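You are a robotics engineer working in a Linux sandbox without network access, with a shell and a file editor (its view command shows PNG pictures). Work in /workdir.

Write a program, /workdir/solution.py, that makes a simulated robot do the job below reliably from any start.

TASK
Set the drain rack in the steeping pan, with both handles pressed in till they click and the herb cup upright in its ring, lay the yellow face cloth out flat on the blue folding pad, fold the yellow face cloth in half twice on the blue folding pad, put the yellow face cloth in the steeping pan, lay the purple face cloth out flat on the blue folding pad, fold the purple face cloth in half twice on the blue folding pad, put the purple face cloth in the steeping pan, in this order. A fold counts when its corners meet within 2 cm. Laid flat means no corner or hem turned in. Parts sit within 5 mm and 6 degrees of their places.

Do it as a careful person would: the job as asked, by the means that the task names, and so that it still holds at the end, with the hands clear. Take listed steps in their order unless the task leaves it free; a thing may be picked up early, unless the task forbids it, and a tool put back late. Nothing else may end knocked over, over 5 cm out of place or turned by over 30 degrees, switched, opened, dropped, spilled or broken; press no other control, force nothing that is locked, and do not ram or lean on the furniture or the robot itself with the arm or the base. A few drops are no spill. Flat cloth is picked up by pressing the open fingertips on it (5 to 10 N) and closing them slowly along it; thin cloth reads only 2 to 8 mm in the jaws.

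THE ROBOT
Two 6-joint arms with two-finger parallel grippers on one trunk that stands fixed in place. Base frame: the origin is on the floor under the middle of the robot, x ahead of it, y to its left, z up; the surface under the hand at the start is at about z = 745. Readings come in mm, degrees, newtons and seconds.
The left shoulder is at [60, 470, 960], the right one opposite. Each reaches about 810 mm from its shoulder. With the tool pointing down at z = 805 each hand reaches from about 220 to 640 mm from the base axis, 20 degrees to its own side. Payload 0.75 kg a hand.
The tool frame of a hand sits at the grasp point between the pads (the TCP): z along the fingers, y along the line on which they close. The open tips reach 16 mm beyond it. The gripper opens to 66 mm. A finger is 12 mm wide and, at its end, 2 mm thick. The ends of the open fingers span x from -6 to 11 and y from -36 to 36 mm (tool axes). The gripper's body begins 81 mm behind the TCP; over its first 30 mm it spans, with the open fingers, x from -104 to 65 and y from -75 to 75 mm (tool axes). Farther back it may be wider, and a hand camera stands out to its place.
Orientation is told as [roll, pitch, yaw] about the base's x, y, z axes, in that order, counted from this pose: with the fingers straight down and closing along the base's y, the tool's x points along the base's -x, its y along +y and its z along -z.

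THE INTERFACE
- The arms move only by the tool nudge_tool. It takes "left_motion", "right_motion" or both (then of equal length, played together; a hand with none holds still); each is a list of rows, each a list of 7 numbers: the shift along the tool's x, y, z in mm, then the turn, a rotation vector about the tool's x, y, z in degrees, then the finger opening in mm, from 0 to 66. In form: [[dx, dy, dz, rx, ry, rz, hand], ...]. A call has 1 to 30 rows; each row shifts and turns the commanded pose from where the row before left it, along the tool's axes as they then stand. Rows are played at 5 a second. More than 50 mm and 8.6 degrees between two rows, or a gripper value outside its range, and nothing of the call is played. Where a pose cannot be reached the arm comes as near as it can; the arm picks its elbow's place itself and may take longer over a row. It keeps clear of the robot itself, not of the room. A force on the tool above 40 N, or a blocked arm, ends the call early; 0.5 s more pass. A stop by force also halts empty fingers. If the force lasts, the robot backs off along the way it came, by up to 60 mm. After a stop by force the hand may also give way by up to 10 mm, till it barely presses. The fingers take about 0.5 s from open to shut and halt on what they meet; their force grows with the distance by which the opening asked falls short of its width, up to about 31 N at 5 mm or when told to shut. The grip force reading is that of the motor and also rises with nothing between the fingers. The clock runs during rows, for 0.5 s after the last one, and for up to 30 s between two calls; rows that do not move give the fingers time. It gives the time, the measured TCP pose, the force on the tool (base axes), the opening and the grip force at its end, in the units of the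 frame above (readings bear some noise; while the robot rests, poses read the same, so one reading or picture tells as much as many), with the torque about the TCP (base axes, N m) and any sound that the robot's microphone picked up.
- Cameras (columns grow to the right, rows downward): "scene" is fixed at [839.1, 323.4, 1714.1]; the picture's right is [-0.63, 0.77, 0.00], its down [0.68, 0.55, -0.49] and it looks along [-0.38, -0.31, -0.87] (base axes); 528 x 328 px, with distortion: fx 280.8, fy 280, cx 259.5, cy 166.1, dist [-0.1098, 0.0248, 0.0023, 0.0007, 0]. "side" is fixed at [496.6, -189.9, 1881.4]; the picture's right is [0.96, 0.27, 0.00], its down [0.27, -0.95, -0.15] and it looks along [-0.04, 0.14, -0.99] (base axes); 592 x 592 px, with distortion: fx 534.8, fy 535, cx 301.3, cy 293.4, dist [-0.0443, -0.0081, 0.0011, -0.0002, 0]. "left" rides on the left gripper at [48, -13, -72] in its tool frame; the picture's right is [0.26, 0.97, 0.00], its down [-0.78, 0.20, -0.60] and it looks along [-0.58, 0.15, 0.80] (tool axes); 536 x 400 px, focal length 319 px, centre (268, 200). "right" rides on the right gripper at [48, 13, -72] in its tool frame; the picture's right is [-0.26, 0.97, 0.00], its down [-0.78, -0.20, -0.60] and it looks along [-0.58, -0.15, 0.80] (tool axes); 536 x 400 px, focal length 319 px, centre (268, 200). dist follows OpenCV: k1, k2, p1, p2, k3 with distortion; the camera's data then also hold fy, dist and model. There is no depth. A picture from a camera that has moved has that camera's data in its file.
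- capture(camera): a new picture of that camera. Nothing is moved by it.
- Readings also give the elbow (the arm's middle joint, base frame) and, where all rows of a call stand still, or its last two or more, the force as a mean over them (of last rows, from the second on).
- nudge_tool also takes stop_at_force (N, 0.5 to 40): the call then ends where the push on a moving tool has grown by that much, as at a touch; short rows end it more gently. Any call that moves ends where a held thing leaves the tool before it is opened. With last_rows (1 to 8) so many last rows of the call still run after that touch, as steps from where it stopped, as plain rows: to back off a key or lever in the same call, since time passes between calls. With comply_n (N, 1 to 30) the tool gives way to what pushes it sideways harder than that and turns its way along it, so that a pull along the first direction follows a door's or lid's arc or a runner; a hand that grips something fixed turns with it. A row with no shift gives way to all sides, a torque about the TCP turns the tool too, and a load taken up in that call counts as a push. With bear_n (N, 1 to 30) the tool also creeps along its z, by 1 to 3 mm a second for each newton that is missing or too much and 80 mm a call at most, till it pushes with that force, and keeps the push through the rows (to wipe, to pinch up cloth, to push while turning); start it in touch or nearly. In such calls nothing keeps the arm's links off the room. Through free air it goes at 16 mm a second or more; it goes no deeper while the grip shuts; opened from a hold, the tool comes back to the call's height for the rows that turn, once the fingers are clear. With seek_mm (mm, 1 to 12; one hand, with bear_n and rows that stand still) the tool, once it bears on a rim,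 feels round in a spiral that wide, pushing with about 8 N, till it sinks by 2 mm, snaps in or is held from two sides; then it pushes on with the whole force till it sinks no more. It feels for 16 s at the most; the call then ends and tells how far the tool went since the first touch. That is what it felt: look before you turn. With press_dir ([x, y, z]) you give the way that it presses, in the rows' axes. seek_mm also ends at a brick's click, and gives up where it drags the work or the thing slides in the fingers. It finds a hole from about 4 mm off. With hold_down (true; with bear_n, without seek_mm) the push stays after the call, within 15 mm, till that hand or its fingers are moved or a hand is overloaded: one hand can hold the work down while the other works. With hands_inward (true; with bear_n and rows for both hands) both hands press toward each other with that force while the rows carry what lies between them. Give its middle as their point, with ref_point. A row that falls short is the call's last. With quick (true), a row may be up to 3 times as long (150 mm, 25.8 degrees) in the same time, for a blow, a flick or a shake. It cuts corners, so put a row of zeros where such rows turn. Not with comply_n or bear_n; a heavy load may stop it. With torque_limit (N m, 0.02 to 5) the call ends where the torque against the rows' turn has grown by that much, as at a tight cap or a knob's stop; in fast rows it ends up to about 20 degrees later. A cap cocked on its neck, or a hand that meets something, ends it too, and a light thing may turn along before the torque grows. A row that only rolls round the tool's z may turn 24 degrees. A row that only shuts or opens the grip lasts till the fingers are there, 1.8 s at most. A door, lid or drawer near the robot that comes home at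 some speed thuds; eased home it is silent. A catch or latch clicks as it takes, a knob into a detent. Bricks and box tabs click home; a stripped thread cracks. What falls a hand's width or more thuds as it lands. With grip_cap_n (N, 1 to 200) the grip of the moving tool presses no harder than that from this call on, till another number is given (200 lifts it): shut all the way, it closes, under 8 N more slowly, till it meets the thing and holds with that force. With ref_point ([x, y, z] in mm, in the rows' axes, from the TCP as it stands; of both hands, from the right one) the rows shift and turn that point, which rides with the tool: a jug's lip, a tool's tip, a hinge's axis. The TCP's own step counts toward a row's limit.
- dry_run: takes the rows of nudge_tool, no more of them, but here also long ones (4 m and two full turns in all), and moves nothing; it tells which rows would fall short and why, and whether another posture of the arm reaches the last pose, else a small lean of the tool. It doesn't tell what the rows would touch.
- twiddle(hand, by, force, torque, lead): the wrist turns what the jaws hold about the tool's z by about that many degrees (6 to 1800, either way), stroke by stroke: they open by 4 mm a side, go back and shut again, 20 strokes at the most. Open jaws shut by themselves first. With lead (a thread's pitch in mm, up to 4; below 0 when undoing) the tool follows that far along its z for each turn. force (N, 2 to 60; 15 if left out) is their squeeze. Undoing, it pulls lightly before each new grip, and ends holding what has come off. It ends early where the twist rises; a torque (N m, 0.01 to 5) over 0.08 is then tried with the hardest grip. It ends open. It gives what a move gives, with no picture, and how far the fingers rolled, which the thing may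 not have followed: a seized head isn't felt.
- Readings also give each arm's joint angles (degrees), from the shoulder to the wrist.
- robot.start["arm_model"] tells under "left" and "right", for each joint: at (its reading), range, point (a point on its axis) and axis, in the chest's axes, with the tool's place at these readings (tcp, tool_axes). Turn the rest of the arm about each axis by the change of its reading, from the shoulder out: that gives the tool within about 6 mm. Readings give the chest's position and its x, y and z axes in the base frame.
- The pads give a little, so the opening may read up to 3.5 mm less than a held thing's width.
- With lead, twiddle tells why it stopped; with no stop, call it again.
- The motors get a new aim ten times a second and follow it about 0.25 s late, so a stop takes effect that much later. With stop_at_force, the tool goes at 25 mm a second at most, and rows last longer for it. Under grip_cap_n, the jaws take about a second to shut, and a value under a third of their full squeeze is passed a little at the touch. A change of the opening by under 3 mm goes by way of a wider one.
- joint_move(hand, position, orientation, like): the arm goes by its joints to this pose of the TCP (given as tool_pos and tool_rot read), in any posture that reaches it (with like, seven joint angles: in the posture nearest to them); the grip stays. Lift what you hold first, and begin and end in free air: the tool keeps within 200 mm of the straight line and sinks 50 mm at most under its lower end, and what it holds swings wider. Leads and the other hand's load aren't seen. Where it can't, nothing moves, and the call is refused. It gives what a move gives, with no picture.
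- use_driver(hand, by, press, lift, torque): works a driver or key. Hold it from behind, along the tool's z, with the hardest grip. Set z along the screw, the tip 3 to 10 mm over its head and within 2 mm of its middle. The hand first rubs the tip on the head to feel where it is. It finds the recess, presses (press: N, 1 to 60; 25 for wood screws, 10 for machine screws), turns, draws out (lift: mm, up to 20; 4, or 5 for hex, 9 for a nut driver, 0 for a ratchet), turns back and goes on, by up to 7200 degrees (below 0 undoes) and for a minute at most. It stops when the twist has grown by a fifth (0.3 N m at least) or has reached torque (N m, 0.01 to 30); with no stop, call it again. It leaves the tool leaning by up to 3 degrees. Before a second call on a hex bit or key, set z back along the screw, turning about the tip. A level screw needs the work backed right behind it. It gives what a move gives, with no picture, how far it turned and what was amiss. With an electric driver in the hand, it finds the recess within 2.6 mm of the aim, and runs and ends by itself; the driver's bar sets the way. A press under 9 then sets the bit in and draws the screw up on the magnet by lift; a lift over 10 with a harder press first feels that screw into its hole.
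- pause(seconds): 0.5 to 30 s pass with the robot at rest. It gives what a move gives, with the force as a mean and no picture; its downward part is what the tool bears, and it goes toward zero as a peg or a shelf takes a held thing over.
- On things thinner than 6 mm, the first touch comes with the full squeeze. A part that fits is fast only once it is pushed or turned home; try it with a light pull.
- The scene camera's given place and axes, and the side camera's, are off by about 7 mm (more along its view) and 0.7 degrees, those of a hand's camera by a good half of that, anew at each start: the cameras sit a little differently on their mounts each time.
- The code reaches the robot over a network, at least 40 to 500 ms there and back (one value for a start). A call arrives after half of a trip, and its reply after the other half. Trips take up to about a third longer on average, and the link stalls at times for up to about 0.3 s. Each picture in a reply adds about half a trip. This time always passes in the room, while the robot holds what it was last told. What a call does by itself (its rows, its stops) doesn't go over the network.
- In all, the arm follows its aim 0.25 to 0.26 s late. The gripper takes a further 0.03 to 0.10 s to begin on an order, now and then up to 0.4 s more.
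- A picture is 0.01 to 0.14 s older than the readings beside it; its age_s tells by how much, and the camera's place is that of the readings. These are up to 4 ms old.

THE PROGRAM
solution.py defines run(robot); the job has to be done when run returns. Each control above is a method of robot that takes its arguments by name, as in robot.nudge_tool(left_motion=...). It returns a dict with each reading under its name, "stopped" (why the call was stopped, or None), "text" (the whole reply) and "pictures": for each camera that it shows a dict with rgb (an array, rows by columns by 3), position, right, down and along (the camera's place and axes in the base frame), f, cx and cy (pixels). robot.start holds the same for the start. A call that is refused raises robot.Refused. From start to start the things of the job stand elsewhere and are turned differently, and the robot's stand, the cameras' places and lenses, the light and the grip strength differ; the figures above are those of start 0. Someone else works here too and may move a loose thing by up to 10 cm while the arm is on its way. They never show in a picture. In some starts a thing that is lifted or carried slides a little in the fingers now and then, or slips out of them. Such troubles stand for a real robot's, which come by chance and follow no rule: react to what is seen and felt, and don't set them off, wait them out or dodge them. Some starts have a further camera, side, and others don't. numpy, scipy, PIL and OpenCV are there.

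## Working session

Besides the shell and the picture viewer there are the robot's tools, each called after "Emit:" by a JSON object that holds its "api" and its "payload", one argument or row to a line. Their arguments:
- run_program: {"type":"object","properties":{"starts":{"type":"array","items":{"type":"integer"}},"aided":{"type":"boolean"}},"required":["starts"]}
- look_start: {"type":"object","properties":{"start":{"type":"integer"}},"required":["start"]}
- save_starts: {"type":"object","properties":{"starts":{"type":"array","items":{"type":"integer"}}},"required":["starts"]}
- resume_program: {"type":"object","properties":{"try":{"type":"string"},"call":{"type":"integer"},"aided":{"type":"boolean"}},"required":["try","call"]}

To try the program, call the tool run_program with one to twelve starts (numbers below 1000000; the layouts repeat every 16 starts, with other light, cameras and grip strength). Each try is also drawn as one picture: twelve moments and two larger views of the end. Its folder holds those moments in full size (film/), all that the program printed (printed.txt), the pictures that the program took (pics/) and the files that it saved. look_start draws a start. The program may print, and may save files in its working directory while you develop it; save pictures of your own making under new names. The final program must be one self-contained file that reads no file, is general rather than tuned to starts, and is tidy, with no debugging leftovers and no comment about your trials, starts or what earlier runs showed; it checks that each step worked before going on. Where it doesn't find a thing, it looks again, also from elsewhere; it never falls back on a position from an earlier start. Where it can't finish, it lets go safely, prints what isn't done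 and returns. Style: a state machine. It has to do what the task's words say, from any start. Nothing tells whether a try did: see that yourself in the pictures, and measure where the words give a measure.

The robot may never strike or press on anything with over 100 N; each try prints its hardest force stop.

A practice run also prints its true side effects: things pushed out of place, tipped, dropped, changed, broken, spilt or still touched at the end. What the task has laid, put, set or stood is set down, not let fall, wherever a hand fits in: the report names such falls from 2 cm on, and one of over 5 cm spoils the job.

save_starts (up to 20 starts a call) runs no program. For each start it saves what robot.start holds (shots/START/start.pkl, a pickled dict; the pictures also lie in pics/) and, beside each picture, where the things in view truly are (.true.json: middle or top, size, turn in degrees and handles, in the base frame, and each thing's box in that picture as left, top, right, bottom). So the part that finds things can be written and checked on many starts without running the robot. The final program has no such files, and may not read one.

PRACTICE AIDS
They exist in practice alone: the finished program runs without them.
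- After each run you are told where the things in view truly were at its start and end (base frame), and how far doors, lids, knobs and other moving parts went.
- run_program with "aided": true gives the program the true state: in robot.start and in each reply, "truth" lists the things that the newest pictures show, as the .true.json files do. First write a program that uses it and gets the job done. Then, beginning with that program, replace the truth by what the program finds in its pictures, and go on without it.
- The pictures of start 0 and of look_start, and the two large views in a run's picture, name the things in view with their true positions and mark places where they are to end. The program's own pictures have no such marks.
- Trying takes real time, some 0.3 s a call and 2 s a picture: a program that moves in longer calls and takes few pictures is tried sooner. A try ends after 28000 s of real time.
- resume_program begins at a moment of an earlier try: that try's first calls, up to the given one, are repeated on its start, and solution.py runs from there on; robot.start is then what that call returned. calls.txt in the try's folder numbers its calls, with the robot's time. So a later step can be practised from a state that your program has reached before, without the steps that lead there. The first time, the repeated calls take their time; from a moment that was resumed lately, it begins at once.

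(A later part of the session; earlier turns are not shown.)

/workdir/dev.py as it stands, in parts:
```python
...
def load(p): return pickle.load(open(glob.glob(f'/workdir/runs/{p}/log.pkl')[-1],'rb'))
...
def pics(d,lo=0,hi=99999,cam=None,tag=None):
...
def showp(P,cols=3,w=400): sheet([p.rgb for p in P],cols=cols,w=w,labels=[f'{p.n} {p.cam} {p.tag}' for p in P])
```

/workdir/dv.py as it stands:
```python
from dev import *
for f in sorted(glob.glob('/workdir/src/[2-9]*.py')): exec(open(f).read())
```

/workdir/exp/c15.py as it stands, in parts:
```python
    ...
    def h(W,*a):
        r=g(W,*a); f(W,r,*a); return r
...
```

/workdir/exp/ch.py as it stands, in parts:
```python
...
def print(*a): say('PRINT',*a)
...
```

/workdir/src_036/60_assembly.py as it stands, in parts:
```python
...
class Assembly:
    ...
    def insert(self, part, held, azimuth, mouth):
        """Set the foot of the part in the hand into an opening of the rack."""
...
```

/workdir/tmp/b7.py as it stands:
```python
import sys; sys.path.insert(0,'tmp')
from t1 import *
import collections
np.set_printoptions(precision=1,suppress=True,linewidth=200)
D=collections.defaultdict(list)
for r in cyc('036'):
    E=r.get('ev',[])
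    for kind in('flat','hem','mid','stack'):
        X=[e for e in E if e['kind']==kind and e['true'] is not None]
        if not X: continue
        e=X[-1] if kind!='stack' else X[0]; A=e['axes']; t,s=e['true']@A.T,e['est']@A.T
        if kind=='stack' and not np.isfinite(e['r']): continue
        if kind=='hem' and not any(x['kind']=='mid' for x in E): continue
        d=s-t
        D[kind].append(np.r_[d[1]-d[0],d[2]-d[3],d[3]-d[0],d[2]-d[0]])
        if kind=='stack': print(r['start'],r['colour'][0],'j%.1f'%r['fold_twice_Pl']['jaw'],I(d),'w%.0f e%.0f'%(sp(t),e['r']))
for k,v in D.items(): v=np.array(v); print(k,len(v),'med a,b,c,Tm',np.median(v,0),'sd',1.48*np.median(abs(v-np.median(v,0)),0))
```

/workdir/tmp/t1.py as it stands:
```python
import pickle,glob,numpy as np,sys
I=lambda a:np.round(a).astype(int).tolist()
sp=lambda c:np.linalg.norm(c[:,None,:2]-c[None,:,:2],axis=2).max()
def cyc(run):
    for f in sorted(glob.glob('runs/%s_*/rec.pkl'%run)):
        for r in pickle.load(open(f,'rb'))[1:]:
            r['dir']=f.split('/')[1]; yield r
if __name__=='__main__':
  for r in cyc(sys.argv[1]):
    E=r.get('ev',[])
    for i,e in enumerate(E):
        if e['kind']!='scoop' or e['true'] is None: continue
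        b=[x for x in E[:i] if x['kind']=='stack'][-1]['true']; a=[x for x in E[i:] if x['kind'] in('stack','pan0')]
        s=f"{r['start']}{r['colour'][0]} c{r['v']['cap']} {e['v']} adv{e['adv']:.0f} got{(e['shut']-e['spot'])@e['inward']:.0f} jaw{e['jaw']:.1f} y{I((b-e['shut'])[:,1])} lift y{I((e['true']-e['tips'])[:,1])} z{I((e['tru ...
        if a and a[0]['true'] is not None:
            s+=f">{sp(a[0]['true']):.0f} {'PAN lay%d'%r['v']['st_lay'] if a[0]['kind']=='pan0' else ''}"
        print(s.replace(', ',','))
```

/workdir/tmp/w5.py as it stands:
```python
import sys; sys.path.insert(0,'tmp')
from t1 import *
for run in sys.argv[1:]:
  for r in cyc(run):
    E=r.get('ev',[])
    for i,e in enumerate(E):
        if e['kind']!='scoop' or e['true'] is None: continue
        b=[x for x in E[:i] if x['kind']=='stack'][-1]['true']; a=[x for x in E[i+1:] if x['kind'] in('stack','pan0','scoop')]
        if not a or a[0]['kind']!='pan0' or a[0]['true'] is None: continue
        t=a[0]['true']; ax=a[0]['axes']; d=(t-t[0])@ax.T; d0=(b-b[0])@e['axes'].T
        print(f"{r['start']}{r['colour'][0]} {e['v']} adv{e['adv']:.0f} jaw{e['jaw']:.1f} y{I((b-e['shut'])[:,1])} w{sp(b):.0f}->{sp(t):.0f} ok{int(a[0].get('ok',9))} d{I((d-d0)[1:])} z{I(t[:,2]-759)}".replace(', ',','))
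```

```bash
cd /workdir; cut -c1-270 runs/037_start154/dev.log | head -48; sed -n 1,331p src/60_assembly.py
```

```text
STATE SURVEY 29
> survey [29] t=42.7 real=41
STATE FIT_HANDLE 41
> fit_handle [41] t=56.8 real=59
   # 58 nudge_tool 83.7 None ['heard: snap']
STATE SET_RACK 61
> set_rack [61] t=88.1 real=92
STATE FIT_HANDLE 85
> fit_handle [85] t=130.1 real=136
   slid [1.9, -0.2, -0.5] [-0.4, 0.2, 0.0]
   slid [0.4, -0.2, 0.5] [0.1, 4.0, -0.0]
   # 122 nudge_tool 188.2 None ['heard: snap']
   slid [-0.8, -0.0, 9.6] [-0.6, -15.0, -0.0]
SETBACK fit_handle the handle slipped or met something
PRINT FIT_HANDLE: the handle slipped or met something
   # 158 nudge_tool 235.3 stopped in row 3 (right hand): the force on the tool passed its limit at 47 N (the readings are from after the stop); the commanded pose is now the measured one []
   # 159 nudge_tool 236.9 None ['heard: thud']
STATE SURVEY 160
> survey [160] t=238.5 real=269
   rack off 170 [11.0, 104.6] 5.0
STATE FIT_HANDLE 172
> fit_handle [172] t=252.1 real=284
SETBACK fit_handle the handle was moved
PRINT FIT_HANDLE: the handle was moved
STATE SURVEY 178
> survey [178] t=263.3 real=293
STATE FIT_HANDLE 190
> fit_handle [190] t=278.2 real=309
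SETBACK fit_handle the handle is no longer where it was seen
PRINT FIT_HANDLE: the handle is no longer where it was seen
STATE SURVEY 194
> survey [194] t=285.3 real=313
STATE FIT_HANDLE 206
> fit_handle [206] t=298.1 real=342
SETBACK fit_handle the handle is no longer where it was seen
PRINT FIT_HANDLE: the handle is no longer where it was seen
STATE SURVEY 210
> survey [210] t=305.4 real=346
STATE FIT_HANDLE 222
> fit_handle [222] t=318.3 real=360
SETBACK fit_handle no loose handle was seen
PRINT FIT_HANDLE: no loose handle was seen
STATE SURVEY 224
> survey [224] t=322.7 real=363
STATE FIT_HANDLE 236
> fit_handle [236] t=335.5 real=377
SETBACK fit_handle no loose handle was seen
PRINT FIT_HANDLE: no loose handle was seen


# ---------------------------------------------------------------- the rack, its handles and the cup

PIN_LENGTH, RING_DEPTH = 18.0, 12.0
SEATED_TOP = UP * (HANDLE_LENGTH - PIN_LENGTH)
KNOB_MIDDLE = UP * -9.0
CARRY_Z = 852.0
PECKS = np.array([(0, 0), (0, 0), (0, 2), (0, -2), (2.5, 0), (-2.5, 0), (2.5, 2.5), (-2.5, -2.5), (2.5, -2.5), (-2.5, 2.5),
                  (5, 0), (-5, 0)]) @ np.eye(2, 3)
DIP = ((9, 4, -5, -10, 52), (9, 4, -5, -10, 31), (9, 4, 2, -10, 30), (9, 2, 1.5, -8, 18), (9, 0, 0, 3, 12),
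       (3, 0, 0, 2, 6), (0, 0, 0, 0, -3))
LOOKOUTS = ((330, 0), (340, -0.5), (400, -0.4), (390, 0.5), (450, -0.5))
SURVEY_POINTS = ((330, -500), (330, -330), (350, -170), (370, 0), (520, -200), (520, -500))


class Setback(Exception):
    """A step did not work; the state machine looks again and retries."""


class Impasse(Exception):
    """A trouble that further tries will not mend."""


class Part:
    """What the hand needs to know of an upright round part."""

    def __init__(self, name, field, profiles, length, width, depth, press):
        self.name, self.field, self.profiles = name, field, profiles
        self.length, self.width, self.depth, self.press = length, width, depth, press

    def fit(self, pictures, top, reach):
        """The place of its top when it stands upright near a place, and how clearly it shows."""
        pose, score = fit_round([(picture, WORLD) for picture in pictures], self.field, self.profiles[:1],
                                Pose(top, np.eye(3)), (*reach, 0, 0))
        return pose.p, score

    def in_hand(self, pictures, held):
        """Its pose in the hand: the one given, unless the pictures show that it has slid or swung."""
        views = [(picture, picture.tool) for picture in pictures]
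        same = fit_round(views, self.field, self.profiles, held, (1.5, 1, 1.5, 1.5, 2))[1]
        other, score = fit_round(views, self.field, self.profiles, held, (8, 1.5, 10, 2, 45))
        return other if score > 1.15 * same + 0.02 else held


HANDLE = Part("handle", blackness, (KNOB, *SHANK), HANDLE_LENGTH, 28.0, PIN_LENGTH, 18.0)
HERB_CUP = Part("herb cup", greenness, (CUP,), CUP_HEIGHT, 36.0, RING_DEPTH, 2.0)


class Assembly:
    """Sets the rack in the pan and fits its parts, all with the right hand."""

    def __init__(self, body, rack):
        self.body, self.hand = body, body.right
        self.rack, self.pan, self.cup, self.knobs = rack, None, None, []
        self.seated, self.in_pan, self.cup_in = [False, False], False, False
        self.ring_votes, self.decoys, self.taken_at = [], [], None

    def accept_rack(self, picture, seen):
        self.rack = turned_like(seen, self.rack)
        self.ring_votes.append([ring_relief(picture, pose) for pose in (self.rack, self.rack @ HALF_TURN)])

    def see_rack(self, picture, trust=5.0):
        seen = locate_rack(picture, self.rack.p[2], self.rack, trust)
        if seen is not None:
            self.accept_rack(picture, seen)
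        return seen is not None

    def rack_stays(self, picture):
        """False if the holes that a near picture shows are not where the rack was seen."""
        seen = locate_rack(picture, self.rack.p[2], self.rack, 1000)
        return seen is None or racks_apart(seen, self.rack).min() < 5

    def find_rack(self, pictures):
        """Take pictures till one shows the rack where it was seen before, for a part of it alone can mislead."""
        known = [self.rack]
        for picture in pictures:
            seen = locate_rack(picture, self.rack.p[2], known[-1])
            if seen is None:
                continue
            if any(racks_apart(seen, pose).max() < 7 for pose in known):
                self.accept_rack(picture, seen)
                return picture
            known.append(seen)
        raise Setback("the rack was not found again")

    def ring(self):
        here, there = np.nanmedian(np.vstack([self.ring_votes, np.zeros(2)]), 0)
        return (self.rack if here > there else self.rack @ HALF_TURN).apply(RING)

    def seat_of(self, index):
        return self.rack.apply(SOCKETS[index] + SEATED_TOP)

    def cup_seat(self):
        return self.ring() + UP * (CUP_HEIGHT - RING_DEPTH)

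    def sits_in_pan(self):
        return norm((self.rack.p - self.pan.p)[:2]) < 12 and self.rack.p[2] < PAD_Z + 4 and self.rack.R[2, 2] > 0.9994

    def posts(self, *but):
        """Everything that stands up from the bench, except at the places given."""
        posts = [(*top, 14) for top in self.knobs + [self.seat_of(i) for i in (0, 1) if self.seated[i]]]
        posts += [(*self.rack.apply(socket), 11) for socket in SOCKETS]
        posts += [(*self.cup, 18)] if self.cup is not None else []
        posts = [post for post in posts if all(norm(post[:2] - place[:2]) > 15 for place in but)]
        return posts + [(*point, 5) for point in self.pan.apply(rectangle(RIM_INNER + 4, RIM_Z - PAD_Z, 8)[0])]

    def view(self, point, distance=340.0, lean=-10.0, twist=0.0):
        hand = self.hand
        if hand.pose.p[2] < 900:
            self.body.go(hand, hand.pose.shifted(UP * (910 - hand.pose.p[2])), ease=False)
        self.body.go(hand, hand.viewpoint(point, distance, lean, 0, twist), speed=200, spin=36)
        return self.body.look(hand)

    def views_of_rack(self, nearest=300.0):
        return (self.view(self.rack.p, nearest + more, -10, twist) for more, twist in ((0, 0), (80, 25), (80, -25), (140, 0)))

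    def survey(self, shift=vec(0, 0)):
        """Look over the bench for the rack, the pan, the cup and the loose handles."""
        pictures = [self.view(vec(*(shift + point), 790)) for point in SURVEY_POINTS]
        self.find_rack(itertools.chain(sorted(pictures, key=lambda picture: norm(picture.tool.p - self.rack.p)), self.views_of_rack()))
        pan, clearness = spot_pan(pictures)
        if clearness < 0.25:
            raise Setback("the pan was not seen")
        self.pan = fit_pan(pictures, pan)[0]
        (cup, score), = spot_uprights(pictures, greenness, 18, 797, 1)
        self.cup = vec(*cup[:2], TABLE_Z + CUP_HEIGHT) if score > 0.35 else None
        self.knobs = [level(place, TABLE_Z + HANDLE_LENGTH + 2) for place, score in spot_uprights(pictures, blackness, 14, 805, 8)
                      if score > 0.5 and (np.abs(self.rack.inverse().apply(place)[:2]) > RACK_HALF).any()
                      and all(norm((place - decoy)[:2]) > 10 for decoy in self.decoys[-3:])]
        self.knobs = sorted(self.knobs, key=lambda top: top[0] < 272)[:self.seated.count(False)]

    def take(self, part, top, target):
        """Pick a part up for a place; gives its top's pose in the hand, and the azimuth for that place."""
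        body, hand, opening = self.body, self.hand, part.width + 22
        posts = self.posts(top, target)
        pictures = [self.view(top, 210, -18)]
        rough, (top, score) = top, part.fit(pictures, top, (12, 12, 0))
        if score < 0.25:
            self.decoys.append(rough)
            raise Setback(f"the {part.name} is no longer where it was seen")
        lean, take, put = plan_transfer(hand, top + KNOB_MIDDLE, target + KNOB_MIDDLE, opening, posts)
        R = tilted(take, lean)
        body.go(hand, gripping(top + UP * 60, R), gripping(top + UP * 28, R), opening=opening, speed=130)
        for stage in range(2):
            pictures.append(body.look(hand))
            top = part.fit(pictures, top, (3, 3, 3.5 - stage))[0]
            if part.fit(pictures[-1:], top, (1, 1, 0))[1] < 0.2:
                self.decoys.append(rough)
                raise Setback(f"the {part.name} was moved")
            if stage == 0:
                body.go(hand, gripping(top + KNOB_MIDDLE, R), speed=60)
                body.settle({hand: gripping(top + KNOB_MIDDLE, R)})
        body.grip([hand], 0, 1.0)
        if abs(hand.opening - part.width + 1.5) > 4:
            raise Setback(f"the {part.name} was missed")
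        self.taken_at = hand.pose
        held = hand.pose.inverse() @ Pose(top, turn(UP * take))
        held.p[1] = 0
        return held, put

    def carry(self, part, *poses, **options):
        """Move with a part in the hand; a stop by force is tried once more, since a stretched arm reads its own friction."""
        stopped = self.body.go(self.hand, *poses, **options)
        if stopped and self.hand.opening > part.width - 7 and "left the tool" not in stopped:
            ahead = int(np.argmin([norm(pose.p - self.hand.pose.p) for pose in poses]))
            stopped = self.body.go(self.hand, *poses[ahead:], **dict(options, speed=50, spin=14))
        if stopped or self.hand.opening < part.width - 7:
            raise Setback(f"the {part.name} slipped or met something")

    def let_go(self):
        """After a setback: put back what the hand still holds, open, and rise."""
        body, hand = self.body, self.hand
        if self.taken_at is not None:
            body.grip([hand], 0, 0.4)
            if hand.opening > 15:
                high = max(hand.pose.p[2], self.taken_at.p[2] + 85)
                body.go(hand, *[Pose(vec(*pose.p[:2], high), pose.R) for pose in (hand.pose, self.taken_at)], speed=100)
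                body.go(hand, self.taken_at, speed=50, free=False)
        self.release(max(hand.opening, 28))

    def release(self, width):
        self.taken_at = None
        self.body.grip([self.hand], width + 20, 0.6)
        self.body.go(self.hand, self.hand.pose.shifted(UP * 60), speed=100)

    def insert(self, part, held, azimuth, mouth):
        """Set the foot of the part in the hand into an opening of the rack."""
        body, hand = self.body, self.hand

        def over(height, aside=np.zeros(3)):
            upright = Pose(mouth() + UP * (part.length + height), turn(UP * azimuth))
            return upright.shifted(upright.R @ aside) @ held.inverse()

        def sunk():
            return over(0).p[2] - hand.pose.p[2]

        def lookouts():
            """Pictures of the rack; a wide part hides the middle of the view, so they are taken past its side."""
            for distance, beside in LOOKOUTS[part is HERB_CUP:]:
                sight = unit(unit(TIP_MIDDLE - hand.mount.p) + hand.mount.R @ vec(beside, -0.4 * abs(beside), 0))
                point = self.rack.p - over(0).R @ (hand.mount.p + distance * sight)
                point[2] = max(point[2], over(CARRY_Z - mouth()[2]).p[2])
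                self.carry(part, Pose(level(hand.pose.p, point[2]), hand.pose.R), Pose(point, over(0).R), speed=130)
                yield body.look(hand)

        def approach():
            picture = self.find_rack(lookouts())
            self.carry(part, over(CARRY_Z - mouth()[2]), over(25), speed=110)
            return [picture, body.look(hand)]

        pictures = approach()
        if not self.rack_stays(pictures[-1]):
            pictures = approach()
        for count, aside in enumerate(PECKS, 1):
            held = part.in_hand(pictures, held)
            body.heard = ""
            self.carry(part, over(8, aside), speed=60, spin=14)
            body.settle({hand: over(8, aside)})
            body.go(hand, over(-10, aside), speed=18, free=False, ease=False)
            if 1.8 < sunk() < 6:
                body.go(hand, *[over(-11, aside + vec(0, side, 0)) for side in (2, -2, 0)], speed=8, free=False, ease=False)
            if sunk() >= 6 and self.press_home(part, over(-part.depth, aside)):
                body.go(hand, hand.pose, free=False)
                return self.release(part.width)
            self.carry(part, hand.pose.shifted(UP * 20), over(40), speed=60)
            if count % 4 == 2:
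                pictures = approach()
            else:
                pictures = [body.look(hand)]
                self.carry(part, over(18), speed=60)
                pictures.append(body.look(hand))
        raise Setback(f"the {part.name} did not go home in its hole")

    def press_home(self, part, home):
        """Push harder and harder till it clicks; the cup has no catch, and only has to reach the plate."""
        for lead in np.arange(min(part.press, 6), part.press + 1, 4):
            self.body.go(self.hand, home.shifted(-UP * lead), speed=25, free=False, ease=False)
            if "snap" in self.body.heard:
                return True
        return part is HERB_CUP and self.hand.pose.p[2] < home.p[2] + 5

    def fit_handle(self):
        if not self.knobs:
            raise Setback("no loose handle was seen")
        index = min((i for i in (0, 1) if not self.seated[i]), key=lambda i: norm(self.seat_of(i) - self.hand.shoulder))
        self.knobs.sort(key=lambda top: norm(top - self.rack.p))
        self.seat_handle(index, *self.take(HANDLE, self.knobs.pop(0), self.seat_of(index)))

    def seat_handle(self, index, held, azimuth):
        self.insert(HANDLE, held, azimuth, lambda: self.rack.apply(SOCKETS[index]))
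        self.seated[index] = True

    def fit_cup(self):
        if self.cup is None:
            raise Setback("the herb cup was not seen")
        self.insert(HERB_CUP, *self.take(HERB_CUP, self.cup, self.cup_seat()), self.ring)
        self.cup, self.cup_in = self.cup_seat(), self.cup_stands()
        if not self.cup_in:
            raise Setback("the herb cup does not stand in its ring")

    def cup_stands(self):
        pictures = [self.view(self.cup_seat(), 300, 0, twist) for twist in (20, -20)]
        (top, score), = spot_uprights(pictures, greenness, 18, self.cup_seat()[2] - 6, 1)
        return score > 0.35 and norm((top - self.cup_seat())[:2]) < 9

    def check(self):
        """See whether the cup and both handles still stand in their places."""
        self.cup_in = self.cup_stands()
        pictures = [self.view(self.seat_of(index), 280, -10) for index in (0, 1)]
        self.seated = [HANDLE.fit([picture], self.seat_of(index), (8, 8, 0))[1] > 0.2 for index, picture in enumerate(pictures)]

    def plan_carry(self, index):
        """A grasp on a seated handle that closes along the rack, in the rack's frame, and the rack's pose in the pan."""
        hand, knob = self.hand, SOCKETS[index] + SEATED_TOP + KNOB_MIDDLE
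        posts = self.posts(self.seat_of(index))
        plans = []
        for home in (self.pan, self.pan @ HALF_TURN):
            for azimuth in (0, 180):
                for skew in (-10, 0, 10):
                    for lean in range(-10, 56, 5):
                        grasp = gripping(knob, tilted(azimuth + skew, lean))
                        score = merit(hand, self.rack @ grasp, 48, posts, 10) + merit(hand, home @ grasp, 48, posts, 90)
                        plans.append((score - 0.25 * abs(lean - 20) - 0.5 * abs(skew), len(plans), grasp, home))
        return max(plans)[2:]

    def set_rack(self):
        """Carry the rack by one handle, and dip it into the pan far corner first."""
        body, hand, index = self.body, self.hand, self.seated.index(True)
        views = [self.view(self.pan.apply(vec(0, along, 40)), 330, -20, twist) for along, twist in ((-50, 20), (50, -20))]
        self.pan, clearness = fit_pan(views, self.pan)
        if clearness < 0.2:
            raise Setback("the pan is no longer where it was seen")
        self.find_rack(itertools.chain([self.view((self.rack.p + self.seat_of(index)) / 2, 300, 0)], self.views_of_rack(340)))
        grasp, home = self.plan_carry(index)
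        body.go(hand, (self.rack @ grasp).shifted(UP * 100), (self.rack @ grasp).shifted(UP * 30), opening=48)
        knob, score = HANDLE.fit([body.look(hand)], self.seat_of(index), (5, 5, 0))
        if score < 0.3:
            raise Setback("the rack was moved")
        self.rack = self.rack.shifted(knob - self.seat_of(index))
        body.go(hand, self.rack @ grasp, speed=60)
        body.settle({hand: self.rack @ grasp})
        body.grip([hand], 0, 1.0)
        self.taken_at, grasp = hand.pose, self.rack.inverse() @ hand.pose
        body.heard = ""
        self.carry(HANDLE, hand.pose.shifted(UP * 25), speed=30, ease=False)
        if "pop" not in body.heard:
            raised = Pose(level(self.rack.p, PAD_Z + 85), turn(UP * bearing(self.rack.R[:, 0])))
            self.carry(HANDLE, raised @ grasp, home.shifted(UP * 85) @ grasp, speed=90, spin=22)
        if "pop" in body.heard:
            self.seated[index], azimuth = False, bearing(np.cross(self.taken_at.R[:, 1], UP))
            self.seat_handle(index, self.taken_at.inverse() @ Pose(self.seat_of(index), turn(UP * azimuth)), azimuth)
            raise Setback("the handle came out of the rack and was pressed in again")
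        self.rack = hand.pose @ grasp.inverse()
        knob = self.seat_of(index)
        if self.see_rack(body.look(hand), trust=100) and norm(self.seat_of(index) - knob) < 9:
            self.rack = self.rack.shifted((knob - self.seat_of(index)) * (0.5, 0.5, 1))
            grasp = self.rack.inverse() @ hand.pose
        far, way = 1 - 2 * index, []
        corner = vec(RACK_HALF[0], far * RACK_HALF[1], 6)
        for pitch, roll, aside, ahead, height in DIP:
            R = turn([-far * pitch, 0, 0]) @ turn([0, roll, 0])
            way.append(home @ Pose(corner + vec(aside, far * ahead, height) - R @ corner, R) @ grasp)
        self.carry(HANDLE, way[0], speed=70, spin=14)
        self.carry(HANDLE, *way[1:], speed=30, spin=7, free=False, ease=False)
        self.rack = hand.pose @ grasp.inverse()
        self.release(HANDLE.width)
        self.find_rack(self.views_of_rack())
        if not self.sits_in_pan():
            raise Setback("the rack does not sit in the pan")
        self.pan, self.in_pan = self.rack, True
```

View /workdir/runs/037_start154/film.png

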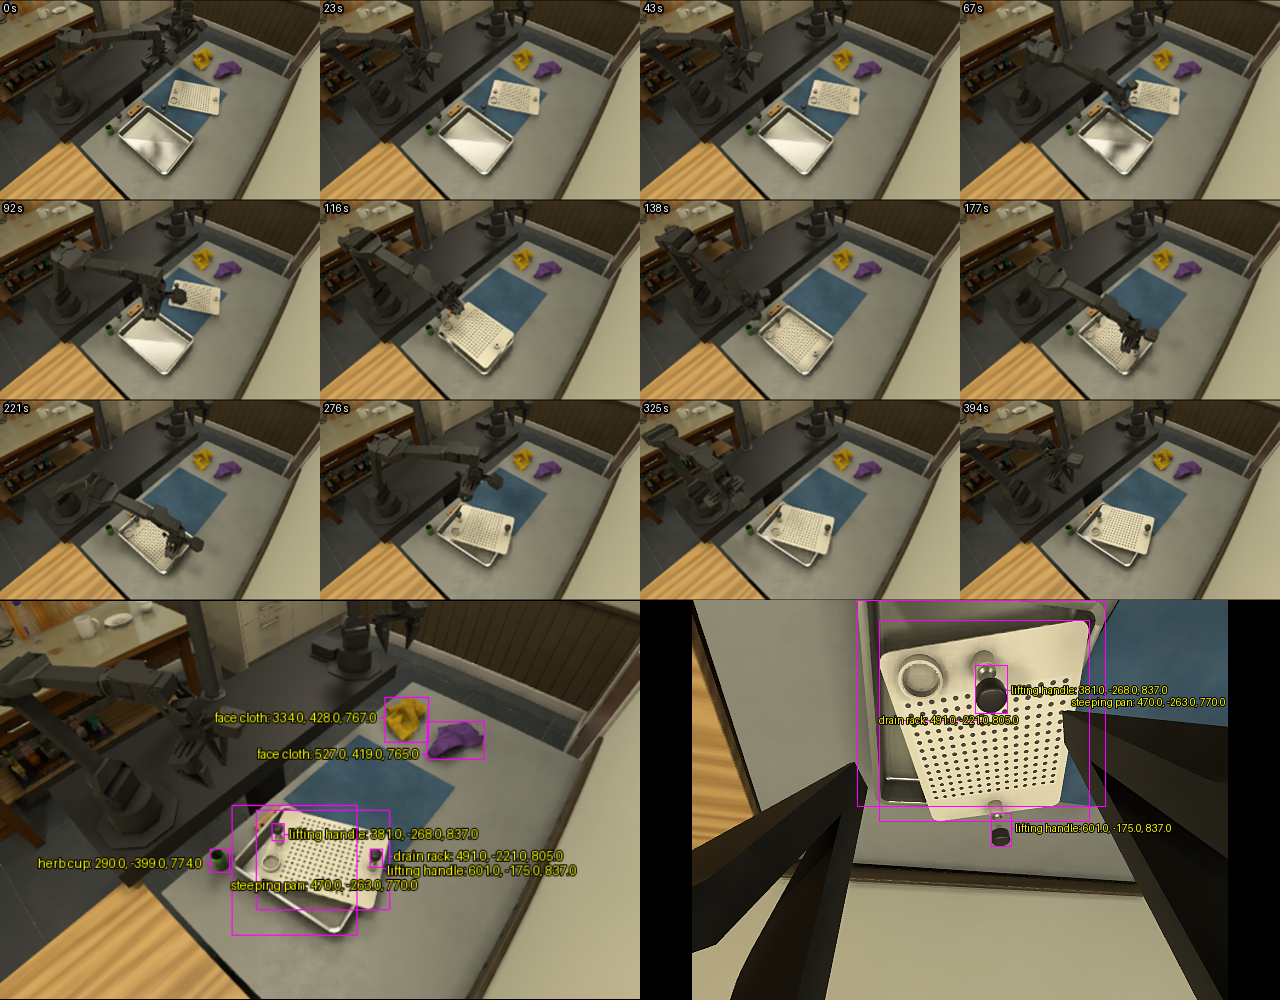

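```bash
cd /workdir; sed -n 100,160p runs/037_start154/calls.txt | awk '{printf "%s:%s:%s ",$1,$2,substr($4,1,3)}'; echo; cat > tmp/r6.py <<'E'
from dv import *
for f in sorted(glob.glob('runs/037_start154/P/01[0-5]*.pkl')):
    d=pickle.load(open(f,'rb')); h=d['hands']['right']
    print(f[-8:-4],np.round(h['p']).tolist(),round(h['opening'],1),[(t['name'][:4],[int(x) for x in t['centre']],t['tilt']) for t in d['truth'] if t['name'] in('drain rack','lifting handle')])
showp(pics('037_start154',100,140)[:12],4,400)
E
timeout 60 ./py tmp/r6.py | sed 's/, /,/g'
```

```text
100:154.2:nud 101:155.8:nud 102:157.8:nud 103:157.8:cap 104:159.4:nud 105:159.5:cap 106:161.3:nud 107:162.9:nud 108:164.7:nud 109:168.5:nud 110:168.6:cap 111:173.1:nud 112:173.2:cap 113:175.0:nud 114:176.2:nud 115:177.4:nud 116:178.6:nud 117:180.6:nud 118:182.0:nud 119:183.2:nud 120:184.5:nud 121:186.2:nud 122:188.2:nud 123:188.2:cap 124:189.7:nud 125:189.7:cap 126:191.6:nud 127:192.7:nud 128:193.9:nud 129:195.1:nud 130:197.5:nud 131:199.1:nud 132:199.2:cap 133:200.6:nud 134:200.7:cap 135:203.1:nud 136:204.5:nud 137:205.7:nud 138:206.8:nud 139:208.2:nud 140:209.1:nud 141:210.1:nud 142:211.2:nud 143:212.6:nud 144:214.9:nud 145:215.0:cap 146:216.7:nud 147:216.8:cap 148:218.4:nud 149:220.2:nud 150:221.2:nud 151:222.2:nud 152:223.4:nud 153:224.6:nud 154:226.8:nud 155:230.4:nud 156:231.3:nud 157:234.2:nud 158:235.3:nud 159:236.9:nud 160:238.5:nud 
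0103 [619.0,-272.0,895.0] 26.5 [('drai',[497,-278,765],0),('lift',[377,-278,797],0),('lift',[616,-277,860],4)]
0105 [618.0,-274.0,869.0] 26.5 [('drai',[497,-278,765],0),('lift',[377,-278,797],0),('lift',[615,-280,834],4)]
0110 [331.0,-304.0,929.0] 26.4 [('drai',[497,-278,765],0),('lift',[377,-278,797],0),('lift',[329,-306,894],4)]
0112 [618.0,-276.0,874.0] 26.4 [('drai',[497,-278,765],0),('lift',[377,-278,797],0),('lift',[615,-281,837],5)]
0123 [616.0,-275.0,878.0] 26.4 [('drai',[504,-278,788],10),('lift',[380,-279,800],10),('lift',[618,-279,840],7)]
0125 [622.0,-273.0,872.0] 26.4 [('drai',[512,-278,784],9),('lift',[389,-278,797],9),('lift',[626,-277,835],9)]
0132 [612.0,-277.0,878.0] 25.8 [('drai',[507,-282,795],14),('lift',[382,-282,796],14),('lift',[615,-282,855],14)]
0134 [612.0,-277.0,839.0] 25.6 [('drai',[495,-281,775],5),('lift',[373,-280,797],5),('lift',[612,-282,816],5)]
0145 [613.0,-274.0,881.0] 24.8 [('drai',[506,-277,799],15),('lift',[382,-279,800],15),('lift',[614,-279,860],15)]
0147 [615.0,-274.0,849.0] 24.4 [('drai',[500,-279,781],7),('lift',[377,-280,797],7),('lift',[615,-279,828],7)]
```

```bash
cd /workdir; timeout 100 ./py tmp/b7.py 2>/dev/null >/dev/null; sed -i "s/cyc('036')/cyc(sys.argv[1])/" tmp/b7.py; timeout 100 ./py tmp/b7.py 037 | sed 's/, /,/g'; timeout 60 ./py tmp/w5.py 037 | cut -c1-200 | sed 's/, /,/g'
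```

```text
144 y j7.8 [[0,0],[-1,-2],[-6,-1],[-1,-1]] w18 e18
144 y j5.5 [[-2,2],[-5,9],[0,2],[-1,2]] w17 e13
144 p j5.4 [[-4,-1],[-1,-3],[9,-3],[1,-2]] w16 e21
145 y j6.2 [[-1,4],[-3,0],[-7,3],[0,2]] w15 e12
145 y j6.2 [[-1,2],[2,3],[0,-1],[0,1]] w16 e19
145 y j7.2 [[-1,3],[0,1],[6,-1],[1,1]] w13 e19
146 y j4.8 [[1,1],[4,3],[15,0],[2,3]] w16 e18
146 y j5.5 [[2,2],[0,5],[4,-7],[3,2]] w16 e15
146 p j6.3 [[-1,1],[-4,2],[1,0],[-1,-1]] w21 e23
147 y j6.6 [[-2,0],[1,3],[0,-11],[-4,0]] w14 e11
147 y j5.2 [[-2,5],[1,-1],[-2,-2],[2,-1]] w19 e21
148 y j7.9 [[-2,2],[-2,1],[3,-1],[-3,0]] w18 e17
148 y j4.8 [[-2,1],[-1,3],[1,1],[-2,1]] w13 e13
149 y j6.5 [[-1,-1],[-1,0],[-4,-1],[-2,-2]] w18 e17
149 y j6.1 [[-4,-4],[-2,1],[3,-6],[3,-1]] w11 e9
149 p j5.2 [[0,0],[2,-1],[-2,0],[0,0]] w24 e22
150 y j6.4 [[1,1],[5,3],[3,-2],[2,1]] w14 e17
150 y j6.5 [[-1,-3],[0,0],[10,-4],[-2,-2]] w15 e15
150 p j5.5 [[-3,5],[0,-3],[-3,4],[-2,0]] w16 e16
151 y j6.9 [[2,-1],[0,0],[5,-1],[-2,1]] w14 e16
151 y j6.8 [[2,1],[1,2],[-5,0],[0,0]] w15 e14
151 p j5.3 [[-1,0],[-4,1],[-9,0],[-10,2]] w20 e20
151 p j6.2 [[-1,0],[-4,0],[-1,0],[-3,0]] w14 e13
152 y j5.0 [[1,3],[-1,3],[1,0],[1,3]] w14 e16
152 y j5.1 [[0,12],[-2,0],[1,3],[-1,2]] w19 e19
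152 y j6.7 [[-7,-9],[-1,1],[3,-2],[0,-1]] w15 e12
152 p j6.7 [[0,3],[-2,2],[-2,-2],[1,0]] w11 e10
153 y j7.0 [[-1,2],[-3,1],[-1,4],[-2,2]] w14 e16
153 y j6.6 [[-2,1],[0,1],[-8,0],[-2,1]] w14 e15
153 y j5.2 [[1,0],[1,4],[0,2],[-1,1]] w19 e17
153 p j6.3 [[-1,1],[-4,-1],[-6,0],[-1,-1]] w18 e15
155 y j5.2 [[0,-1],[2,0],[-2,-1],[1,-1]] w16 e15
155 y j6.0 [[-2,4],[0,1],[2,2],[0,-1]] w17 e15
155 y j5.4 [[1,1],[-1,-1],[5,0],[1,-2]] w14 e18
155 y j6.5 [[0,-2],[0,-1],[2,-10],[-1,-4]] w15 e13
flat 42 med a,b,c,Tm [ 0.3  1.   0.7 -1.5  1.3  3.9  1.9  1.3] sd [3.3 2.5 3.4 3.  2.5 2.8 3.  3.5]
hem 37 med a,b,c,Tm [ 0.1  0.5  1.4  2.  -2.  -0.6  0.  -0.1] sd [3.  3.  3.6 2.2 3.9 2.3 3.5 3.1]
mid 37 med a,b,c,Tm [ -0.4   0.4   9.2   1.2 -14.7  11.   -3.9  12.7] sd [2.6 2.8 8.  6.3 8.8 9.1 4.5 9.6]
stack 35 med a,b,c,Tm [ 0.4  0.4  1.1 -0.5  0.2 -0.4  1.5 -1. ] sd [3.4 2.9 3.9 2.2 1.6 2.  4.3 1.6]
144y (28,22,130) adv1 jaw13.6 y[-34,-48,-46,-33] w17->29 ok1 d[[-4,-1],[-6,1],[-19,3]] z[2,9,10,12]
146y (28,22,130) adv0 jaw12.1 y[-32,-45,-36,-33] w16->16 ok1 d[[-6,0],[-2,-1],[-10,2]] z[2,5,17,17]
148y (28,22,130) adv2 jaw10.2 y[-36,-46,-44,-33] w13->19 ok1 d[[0,-2],[6,-6],[-1,-6]] z[2,12,15,27]
149y (28,22,130) adv3 jaw11.9 y[-30,-41,-34,-32] w11->11 ok1 d[[1,0],[-1,-3],[-2,-2]] z[2,5,12,15]
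150y (28,22,130) adv2 jaw12.9 y[-28,-33,-39,-29] w15->18 ok1 d[[-4,-1],[-12,-1],[-16,5]] z[2,7,9,28]
150p (28,22,130) adv0 jaw5.7 y[-46,-48,-51,-35] w16->130 ok0 d[[-34,-5],[-112,40],[-122,36]] z[21,25,25,26]
151y (28,22,130) adv4 jaw12.0 y[-38,-41,-48,-34] w15->26 ok1 d[[-7,-4],[-3,-6],[-15,-1]] z[2,6,14,18]
151p (28,22,130) adv2 jaw10.8 y[-32,-38,-45,-32] w14->14 ok1 d[[-6,2],[-7,-1],[-6,-1]] z[25,31,34,43]
152y (28,22,130) adv2 jaw13.1 y[-29,-43,-40,-33] w15->13 ok1 d[[-5,6],[1,0],[-3,-1]] z[2,2,11,29]
153y (28,22,130) adv5 jaw14.1 y[-38,-46,-48,-35] w19->16 ok1 d[[-3,2],[-8,-4],[-11,-1]] z[2,7,10,23]
153p (28,22,130) adv3 jaw8.8 y[-37,-40,-48,-36] w18->17 ok1 d[[-10,-3],[-15,-3],[-18,-2]] z[25,30,35,41]
155y (28,22,130) adv3 jaw13.4 y[-32,-44,-35,-30] w15->17 ok1 d[[-5,-1],[-4,-3],[-10,-1]] z[2,7,14,12]
```

```bash
cd /workdir; cat > tmp/b10.py <<'E'
import sys; sys.path.insert(0,'tmp')
from t1 import *
X=[]
for run in('036','037'):
  for r in cyc(run):
    S=[e for e in r.get('ev',[]) if e['kind']=='stack' and e['true'] is not None]
    if not S or not np.isfinite(S[0]['r']): continue
    e=S[0]; A=e['axes']; t,s,b=e['true']@A.T,e['est']@A.T,e['before']@A.T
    if abs((s-t)[0]).max()>15: continue
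    t=t+np.median(s-t,0)*0+(s[3]-t[3])*.5+(s[0]-t[0])*.5
    X.append((int(run),r['fold_twice_Pl']['jaw'],*(s[3]-b[3]),*(t[2]-b[2]),*(s[2]-b[2]-(s[3]-b[3])),*(t[1]-b[1]),*(s[1]-b[1]),sp(t),e['r'],*(t[2]-t[3]),*(t[3]-t[0]),*(t[1]-t[0])))
X=np.array(X); np.set_printoptions(precision=2,suppress=True)
for run in(36,37):
  x=X[X[:,0]==run]
  for k,n in((0,'x'),(1,'y')):
    A=np.c_[np.ones(len(x)),x[:,2+k],x[:,6+k]]; c=np.linalg.lstsq(A,x[:,4+k],rcond=None)[0]
    print(run,n,'Tm ~ 1,dBm,outline',c,'res',(A@c-x[:,4+k]).std().round(1),'now',(x[:,2+k]+x[:,6+k]-x[:,4+k]).std().round(1),'dBm',x[:,2+k].mean().round(1),x[:,2+k].std().round(1))
x=X[X[:,0]==37]
for lo,hi in((3,5.3),(5.3,6),(6,9)):
    m=(x[:,1]>lo)&(x[:,1]<=hi); print(lo,hi,m.sum(),'w',x[m,12].mean().round(1),'b',x[m,14:16].mean(0),x[m,14:16].std(0),'c',x[m,16:18].mean(0),x[m,16:18].std(0),'a',x[m,18:20].mean(0))
E
timeout 100 ./py tmp/b10.py; grep -B3 -A8 "> stow" runs/037_start150/dev.log | tail -12 | cut -c1-200; grep -h -A3 "> stow" runs/03[67]_*/dev.log | grep "  P r" | sed 's/.*lean/lean/' | tr '\n' ';'
```

```text
36 x Tm ~ 1,dBm,outline [-0.95  0.2  -1.97] res 3.8 now 5.5 dBm 0.3 4.9
36 y Tm ~ 1,dBm,outline [-4.22  0.79  0.28] res 4.7 now 5.2 dBm -0.5 3.3
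37 x Tm ~ 1,dBm,outline [-1.07  0.62 -1.08] res 4.0 now 4.7 dBm 1.2 5.8
37 y Tm ~ 1,dBm,outline [1.49 1.02 1.12] res 2.8 now 2.8 dBm -1.0 3.6
3 5.3 9 w 17.7 b [  1.07 -13.67] [5.26 2.52] c [9.39 3.69] [5.24 4.49] a [ 3.69 -4.18]
5.3 6 6 w 15.9 b [ -1.28 -12.2 ] [2.93 4.7 ] c [5.37 3.87] [5.24 4.03] a [ 2.87 -7.22]
6 9 20 w 15.1 b [  0.84 -10.27] [4.86 4.3 ] c [4.43 1.32] [4.64 4.88] a [ 4.1  -6.62]
  C  [[327, -81, 757], [328, -79, 752], [328, -68, 770], [328, -84, 763]] sides [5, 21, 17, 6] open 0.27 top 788.0
  N stack err [[-3, 5], [0, -3], [-3, 4], [-2, 0]] true [[-1, -2], [0, -5], [0, 11]] wide 16 16
STATE STOW 699
> stow [700] t=1223.9 real=2695
  P r scoop skew 0 roll 0 spot [353.4, -33.9] az 90 span 66 lean 12 shut [-4.7, 2.2, -0.4] jaw 5.7
  C stow_pinched [[330, -79, 760], [332, -77, 755], [335, -62, 775], [337, -75, 780]] sides [5, 25, 14, 21] open 0.25 top 793.0
  N scoop err [[-6, 3], [-2, -4], [-24, -4], [-21, -6]] true [[-2, -3], [18, 1], [16, 15]] wide 25 16
  E r [525.0, -288.8, 802.3] err [-0.6, -1.7, -2.7] F [-10.0, -7.0, -2.0] way 7 tilt 23 4.5
  C stow_held [[450, -352, 784], [457, -387, 780], [501, -277, 797], [487, -278, 799]] sides [35, 119, 14, 84] open 0.23 top 823.0
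STATE CHECK_CLOTH 713
I [720] CHECK_CLOTH area 33 flat False unseen 0 [[477, -423], [638, -428], [590, -275], [515, -234]] [5, 4, 0, 7]
  C  [[450, -352, 784], [457, -387, 780], [503, -265, 785], [491, -275, 784]] sides [35, 130, 15, 87] open 0.24 top 820.0
lean 12 shut [3.5, -0.3, -3.1] jaw 11.6;lean 12 shut [9.4, -1.2, -2.7] jaw 14.1;lean 12 shut [7.0, -1.7, -2.0] jaw 11.4;lean 12 shut [6.8, -2.0, -3.0] jaw 12.7;lean 12 shut [5.5, -0.0, -1.7] jaw 11.2;lean 12 shut [-9.5, -2.2, -7.8] jaw 10.1;lean 12 shut [5.8, 2.9, -2.2] jaw 9.9;lean 12 shut [0.8, -2.1, -3.8] jaw 8.6;lean 12 shut [4.2, -0.6, -2.6] jaw 10.3;lean 12 shut [5.1, -5.7, -3.7] jaw 10.1;lean 12 shut [8.1, 1.7, -2.1] jaw 12.9;lean 12 shut [4.0, -1.9, -3.0] jaw 13.7;lean 12 shut [2.6, -2.4, -3.8] jaw 12.1;lean 12 shut [3.9, -0.6, -2.8] jaw 10.2;lean 12 shut [6.4, -0.9, -2.5] jaw 11.9;lean 12 shut [4.7, -1.1, -1.6] jaw 13.9;lean 12 shut [-4.7, 2.2, -0.4] jaw 5.7;lean 12 shut [9.5, 1.3, -2.9] jaw 12.0;lean 12 shut [6.9, 0.2, -1.2] jaw 10.8;lean 12 shut [4.8, 1.2, -1.4] jaw 12.7;lean 12 shut [6.1, 2.1, -3.3] jaw 14.9;lean 12 shut [6.9, 1.5, -2.6] jaw 14.1;lean 12 shut [3.8, 2.7, -2.0] jaw 8.8;lean 12 shut [7.0, 2.6, -0.9] jaw 13.4;
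```

```bash
cd /workdir; awk '/== cloth/{n++} n==2' runs/037_start148/dev.log | grep "BITE\|N hem" | cut -c1-130 | head -24; for s in 145 147; do grep "^I\|^> \(spread\|hang\|fold\)" runs/037_start$s/dev.log | awk '/^I/{printf "%s%s ",substr($3,1,1),$5} /^>/{printf "%s(%s) ",substr($2,1,1),substr($4,3)}'; echo; done
```

```text
  N hem err [[-2, 1], [-2, -1], [0, -4], [-1, -1]] true [[12, -17], [36, 257], [17, 270]] wide 287 287
  N hem err [[-2, 0], [-3, -2], [1, -3], [0, -2]] true [[6, -13], [15, 260], [4, 272]] wide 285 285
  N hem err [[-2, 0], [-2, -1], [-1, -2], [1, -1]] true [[4, -11], [6, 260], [4, 271]] wide 282 281
  BITE 4.0 1 14.5
  N hem err [[-2, 0], [-3, 0], [2, -5], [-1, -1]] true [[5, -11], [3, 260], [6, 271]] wide 282 281
  BITE 1.0 2 12.7
  N hem err [[-2, 0], [-3, -2], [3, -3], [1, -1]] true [[5, -9], [4, 264], [5, 271]] wide 280 280
  BITE 0.0 3 12.9
  N hem err [[-3, 0], [-2, -2], [3, -4], [1, -2]] true [[5, -8], [3, 266], [4, 272]] wide 280 280
  BITE 0.0 4 12.1
  N hem err [[-3, 1], [-3, -1], [3, -4], [2, -3]] true [[6, -7], [3, 268], [3, 273]] wide 280 278
  BITE 0.0 5 11.6
  N hem err [[-3, 1], [-2, -2], [2, -4], [2, -4]] true [[7, -7], [3, 269], [3, 273]] wide 280 278
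  N hem err [[-2, 0], [-3, -2], [2, -2], [0, -2]] true [[5, -10], [7, 261], [5, 267]] wide 277 276
  BITE 0.0 6 12.1
  N hem err [[-2, 0], [-2, -2], [1, -4], [0, -7]] true [[5, -8], [6, 268], [5, 272]] wide 280 274
  N hem err [[-2, 0], [-3, -1], [1, -4], [2, 3]] true [[4, -10], [5, 258], [3, 262]] wide 272 276
  BITE 0.0 7 11.0
  N hem err [[-2, 0], [-2, -2], [2, -3], [0, -5]] true [[5, -8], [4, 267], [5, 270]] wide 278 274
  N hem err [[-2, 0], [-3, -1], [-1, -5], [0, 0]] true [[6, -9], [7, 259], [5, 265]] wide 274 275
  BITE 0.0 8 11.1
  N hem err [[-2, 0], [-3, -1], [1, -4], [0, -7]] true [[6, -8], [6, 269], [5, 271]] wide 279 274
  N hem err [[-2, -1], [-3, -2], [-1, -5], [4, 1]] true [[5, -12], [4, 256], [1, 263]] wide 275 277
  BITE 0.0 9 12.0
L23 h(241.9) L63 s(283.4) L65 s(319.5) L98 f(356.8) E49 f(396.8) C25 L25 h(443.9) L48 s(479.9) L97 f(517.2) E49 E49 E49 f(595.4) C25 L24 h(641.0) L27 h(674.9) L43 h(711.0) L51 s(745.0) L71 s(783.2) L98 f(812.1) E50 E50 f(869.1) C24 L24 h(918.5) L39 h(954.2) L48 s(988.5) L51 s(1016.6) L51 s(1048.0) L50 h(1078.9) L50 s(1114.3) L86 s(1150.4) L97 f(1187.2) E50 L49 s(1238.0) L62 s(1269.3) 
L20 h(205.2) L26 h(238.6) L35 h(269.9) L29 h(302.5) L41 h(334.5) L42 h(370.9) L39 h(401.9) L40 s(433.4) L62 s(460.3) L97 f(494.0) E48 E49 f(547.6) C25 L25 h(589.3) L44 s(623.1) L43 h(655.3) L36 h(686.2) L46 s(716.7) L99 f(751.5) E50 E50 E50 f(816.4) C27 L27 h(866.0) L56 s(898.0) L80 s(926.7) L97 f(953.5) E50 f(990.0) E49 E49 f(1028.2) C25 L25 h(1080.3) L34 h(1116.6) L49 s(1148.8) L44 s(1178.3) L63 s(1213.1) 
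```

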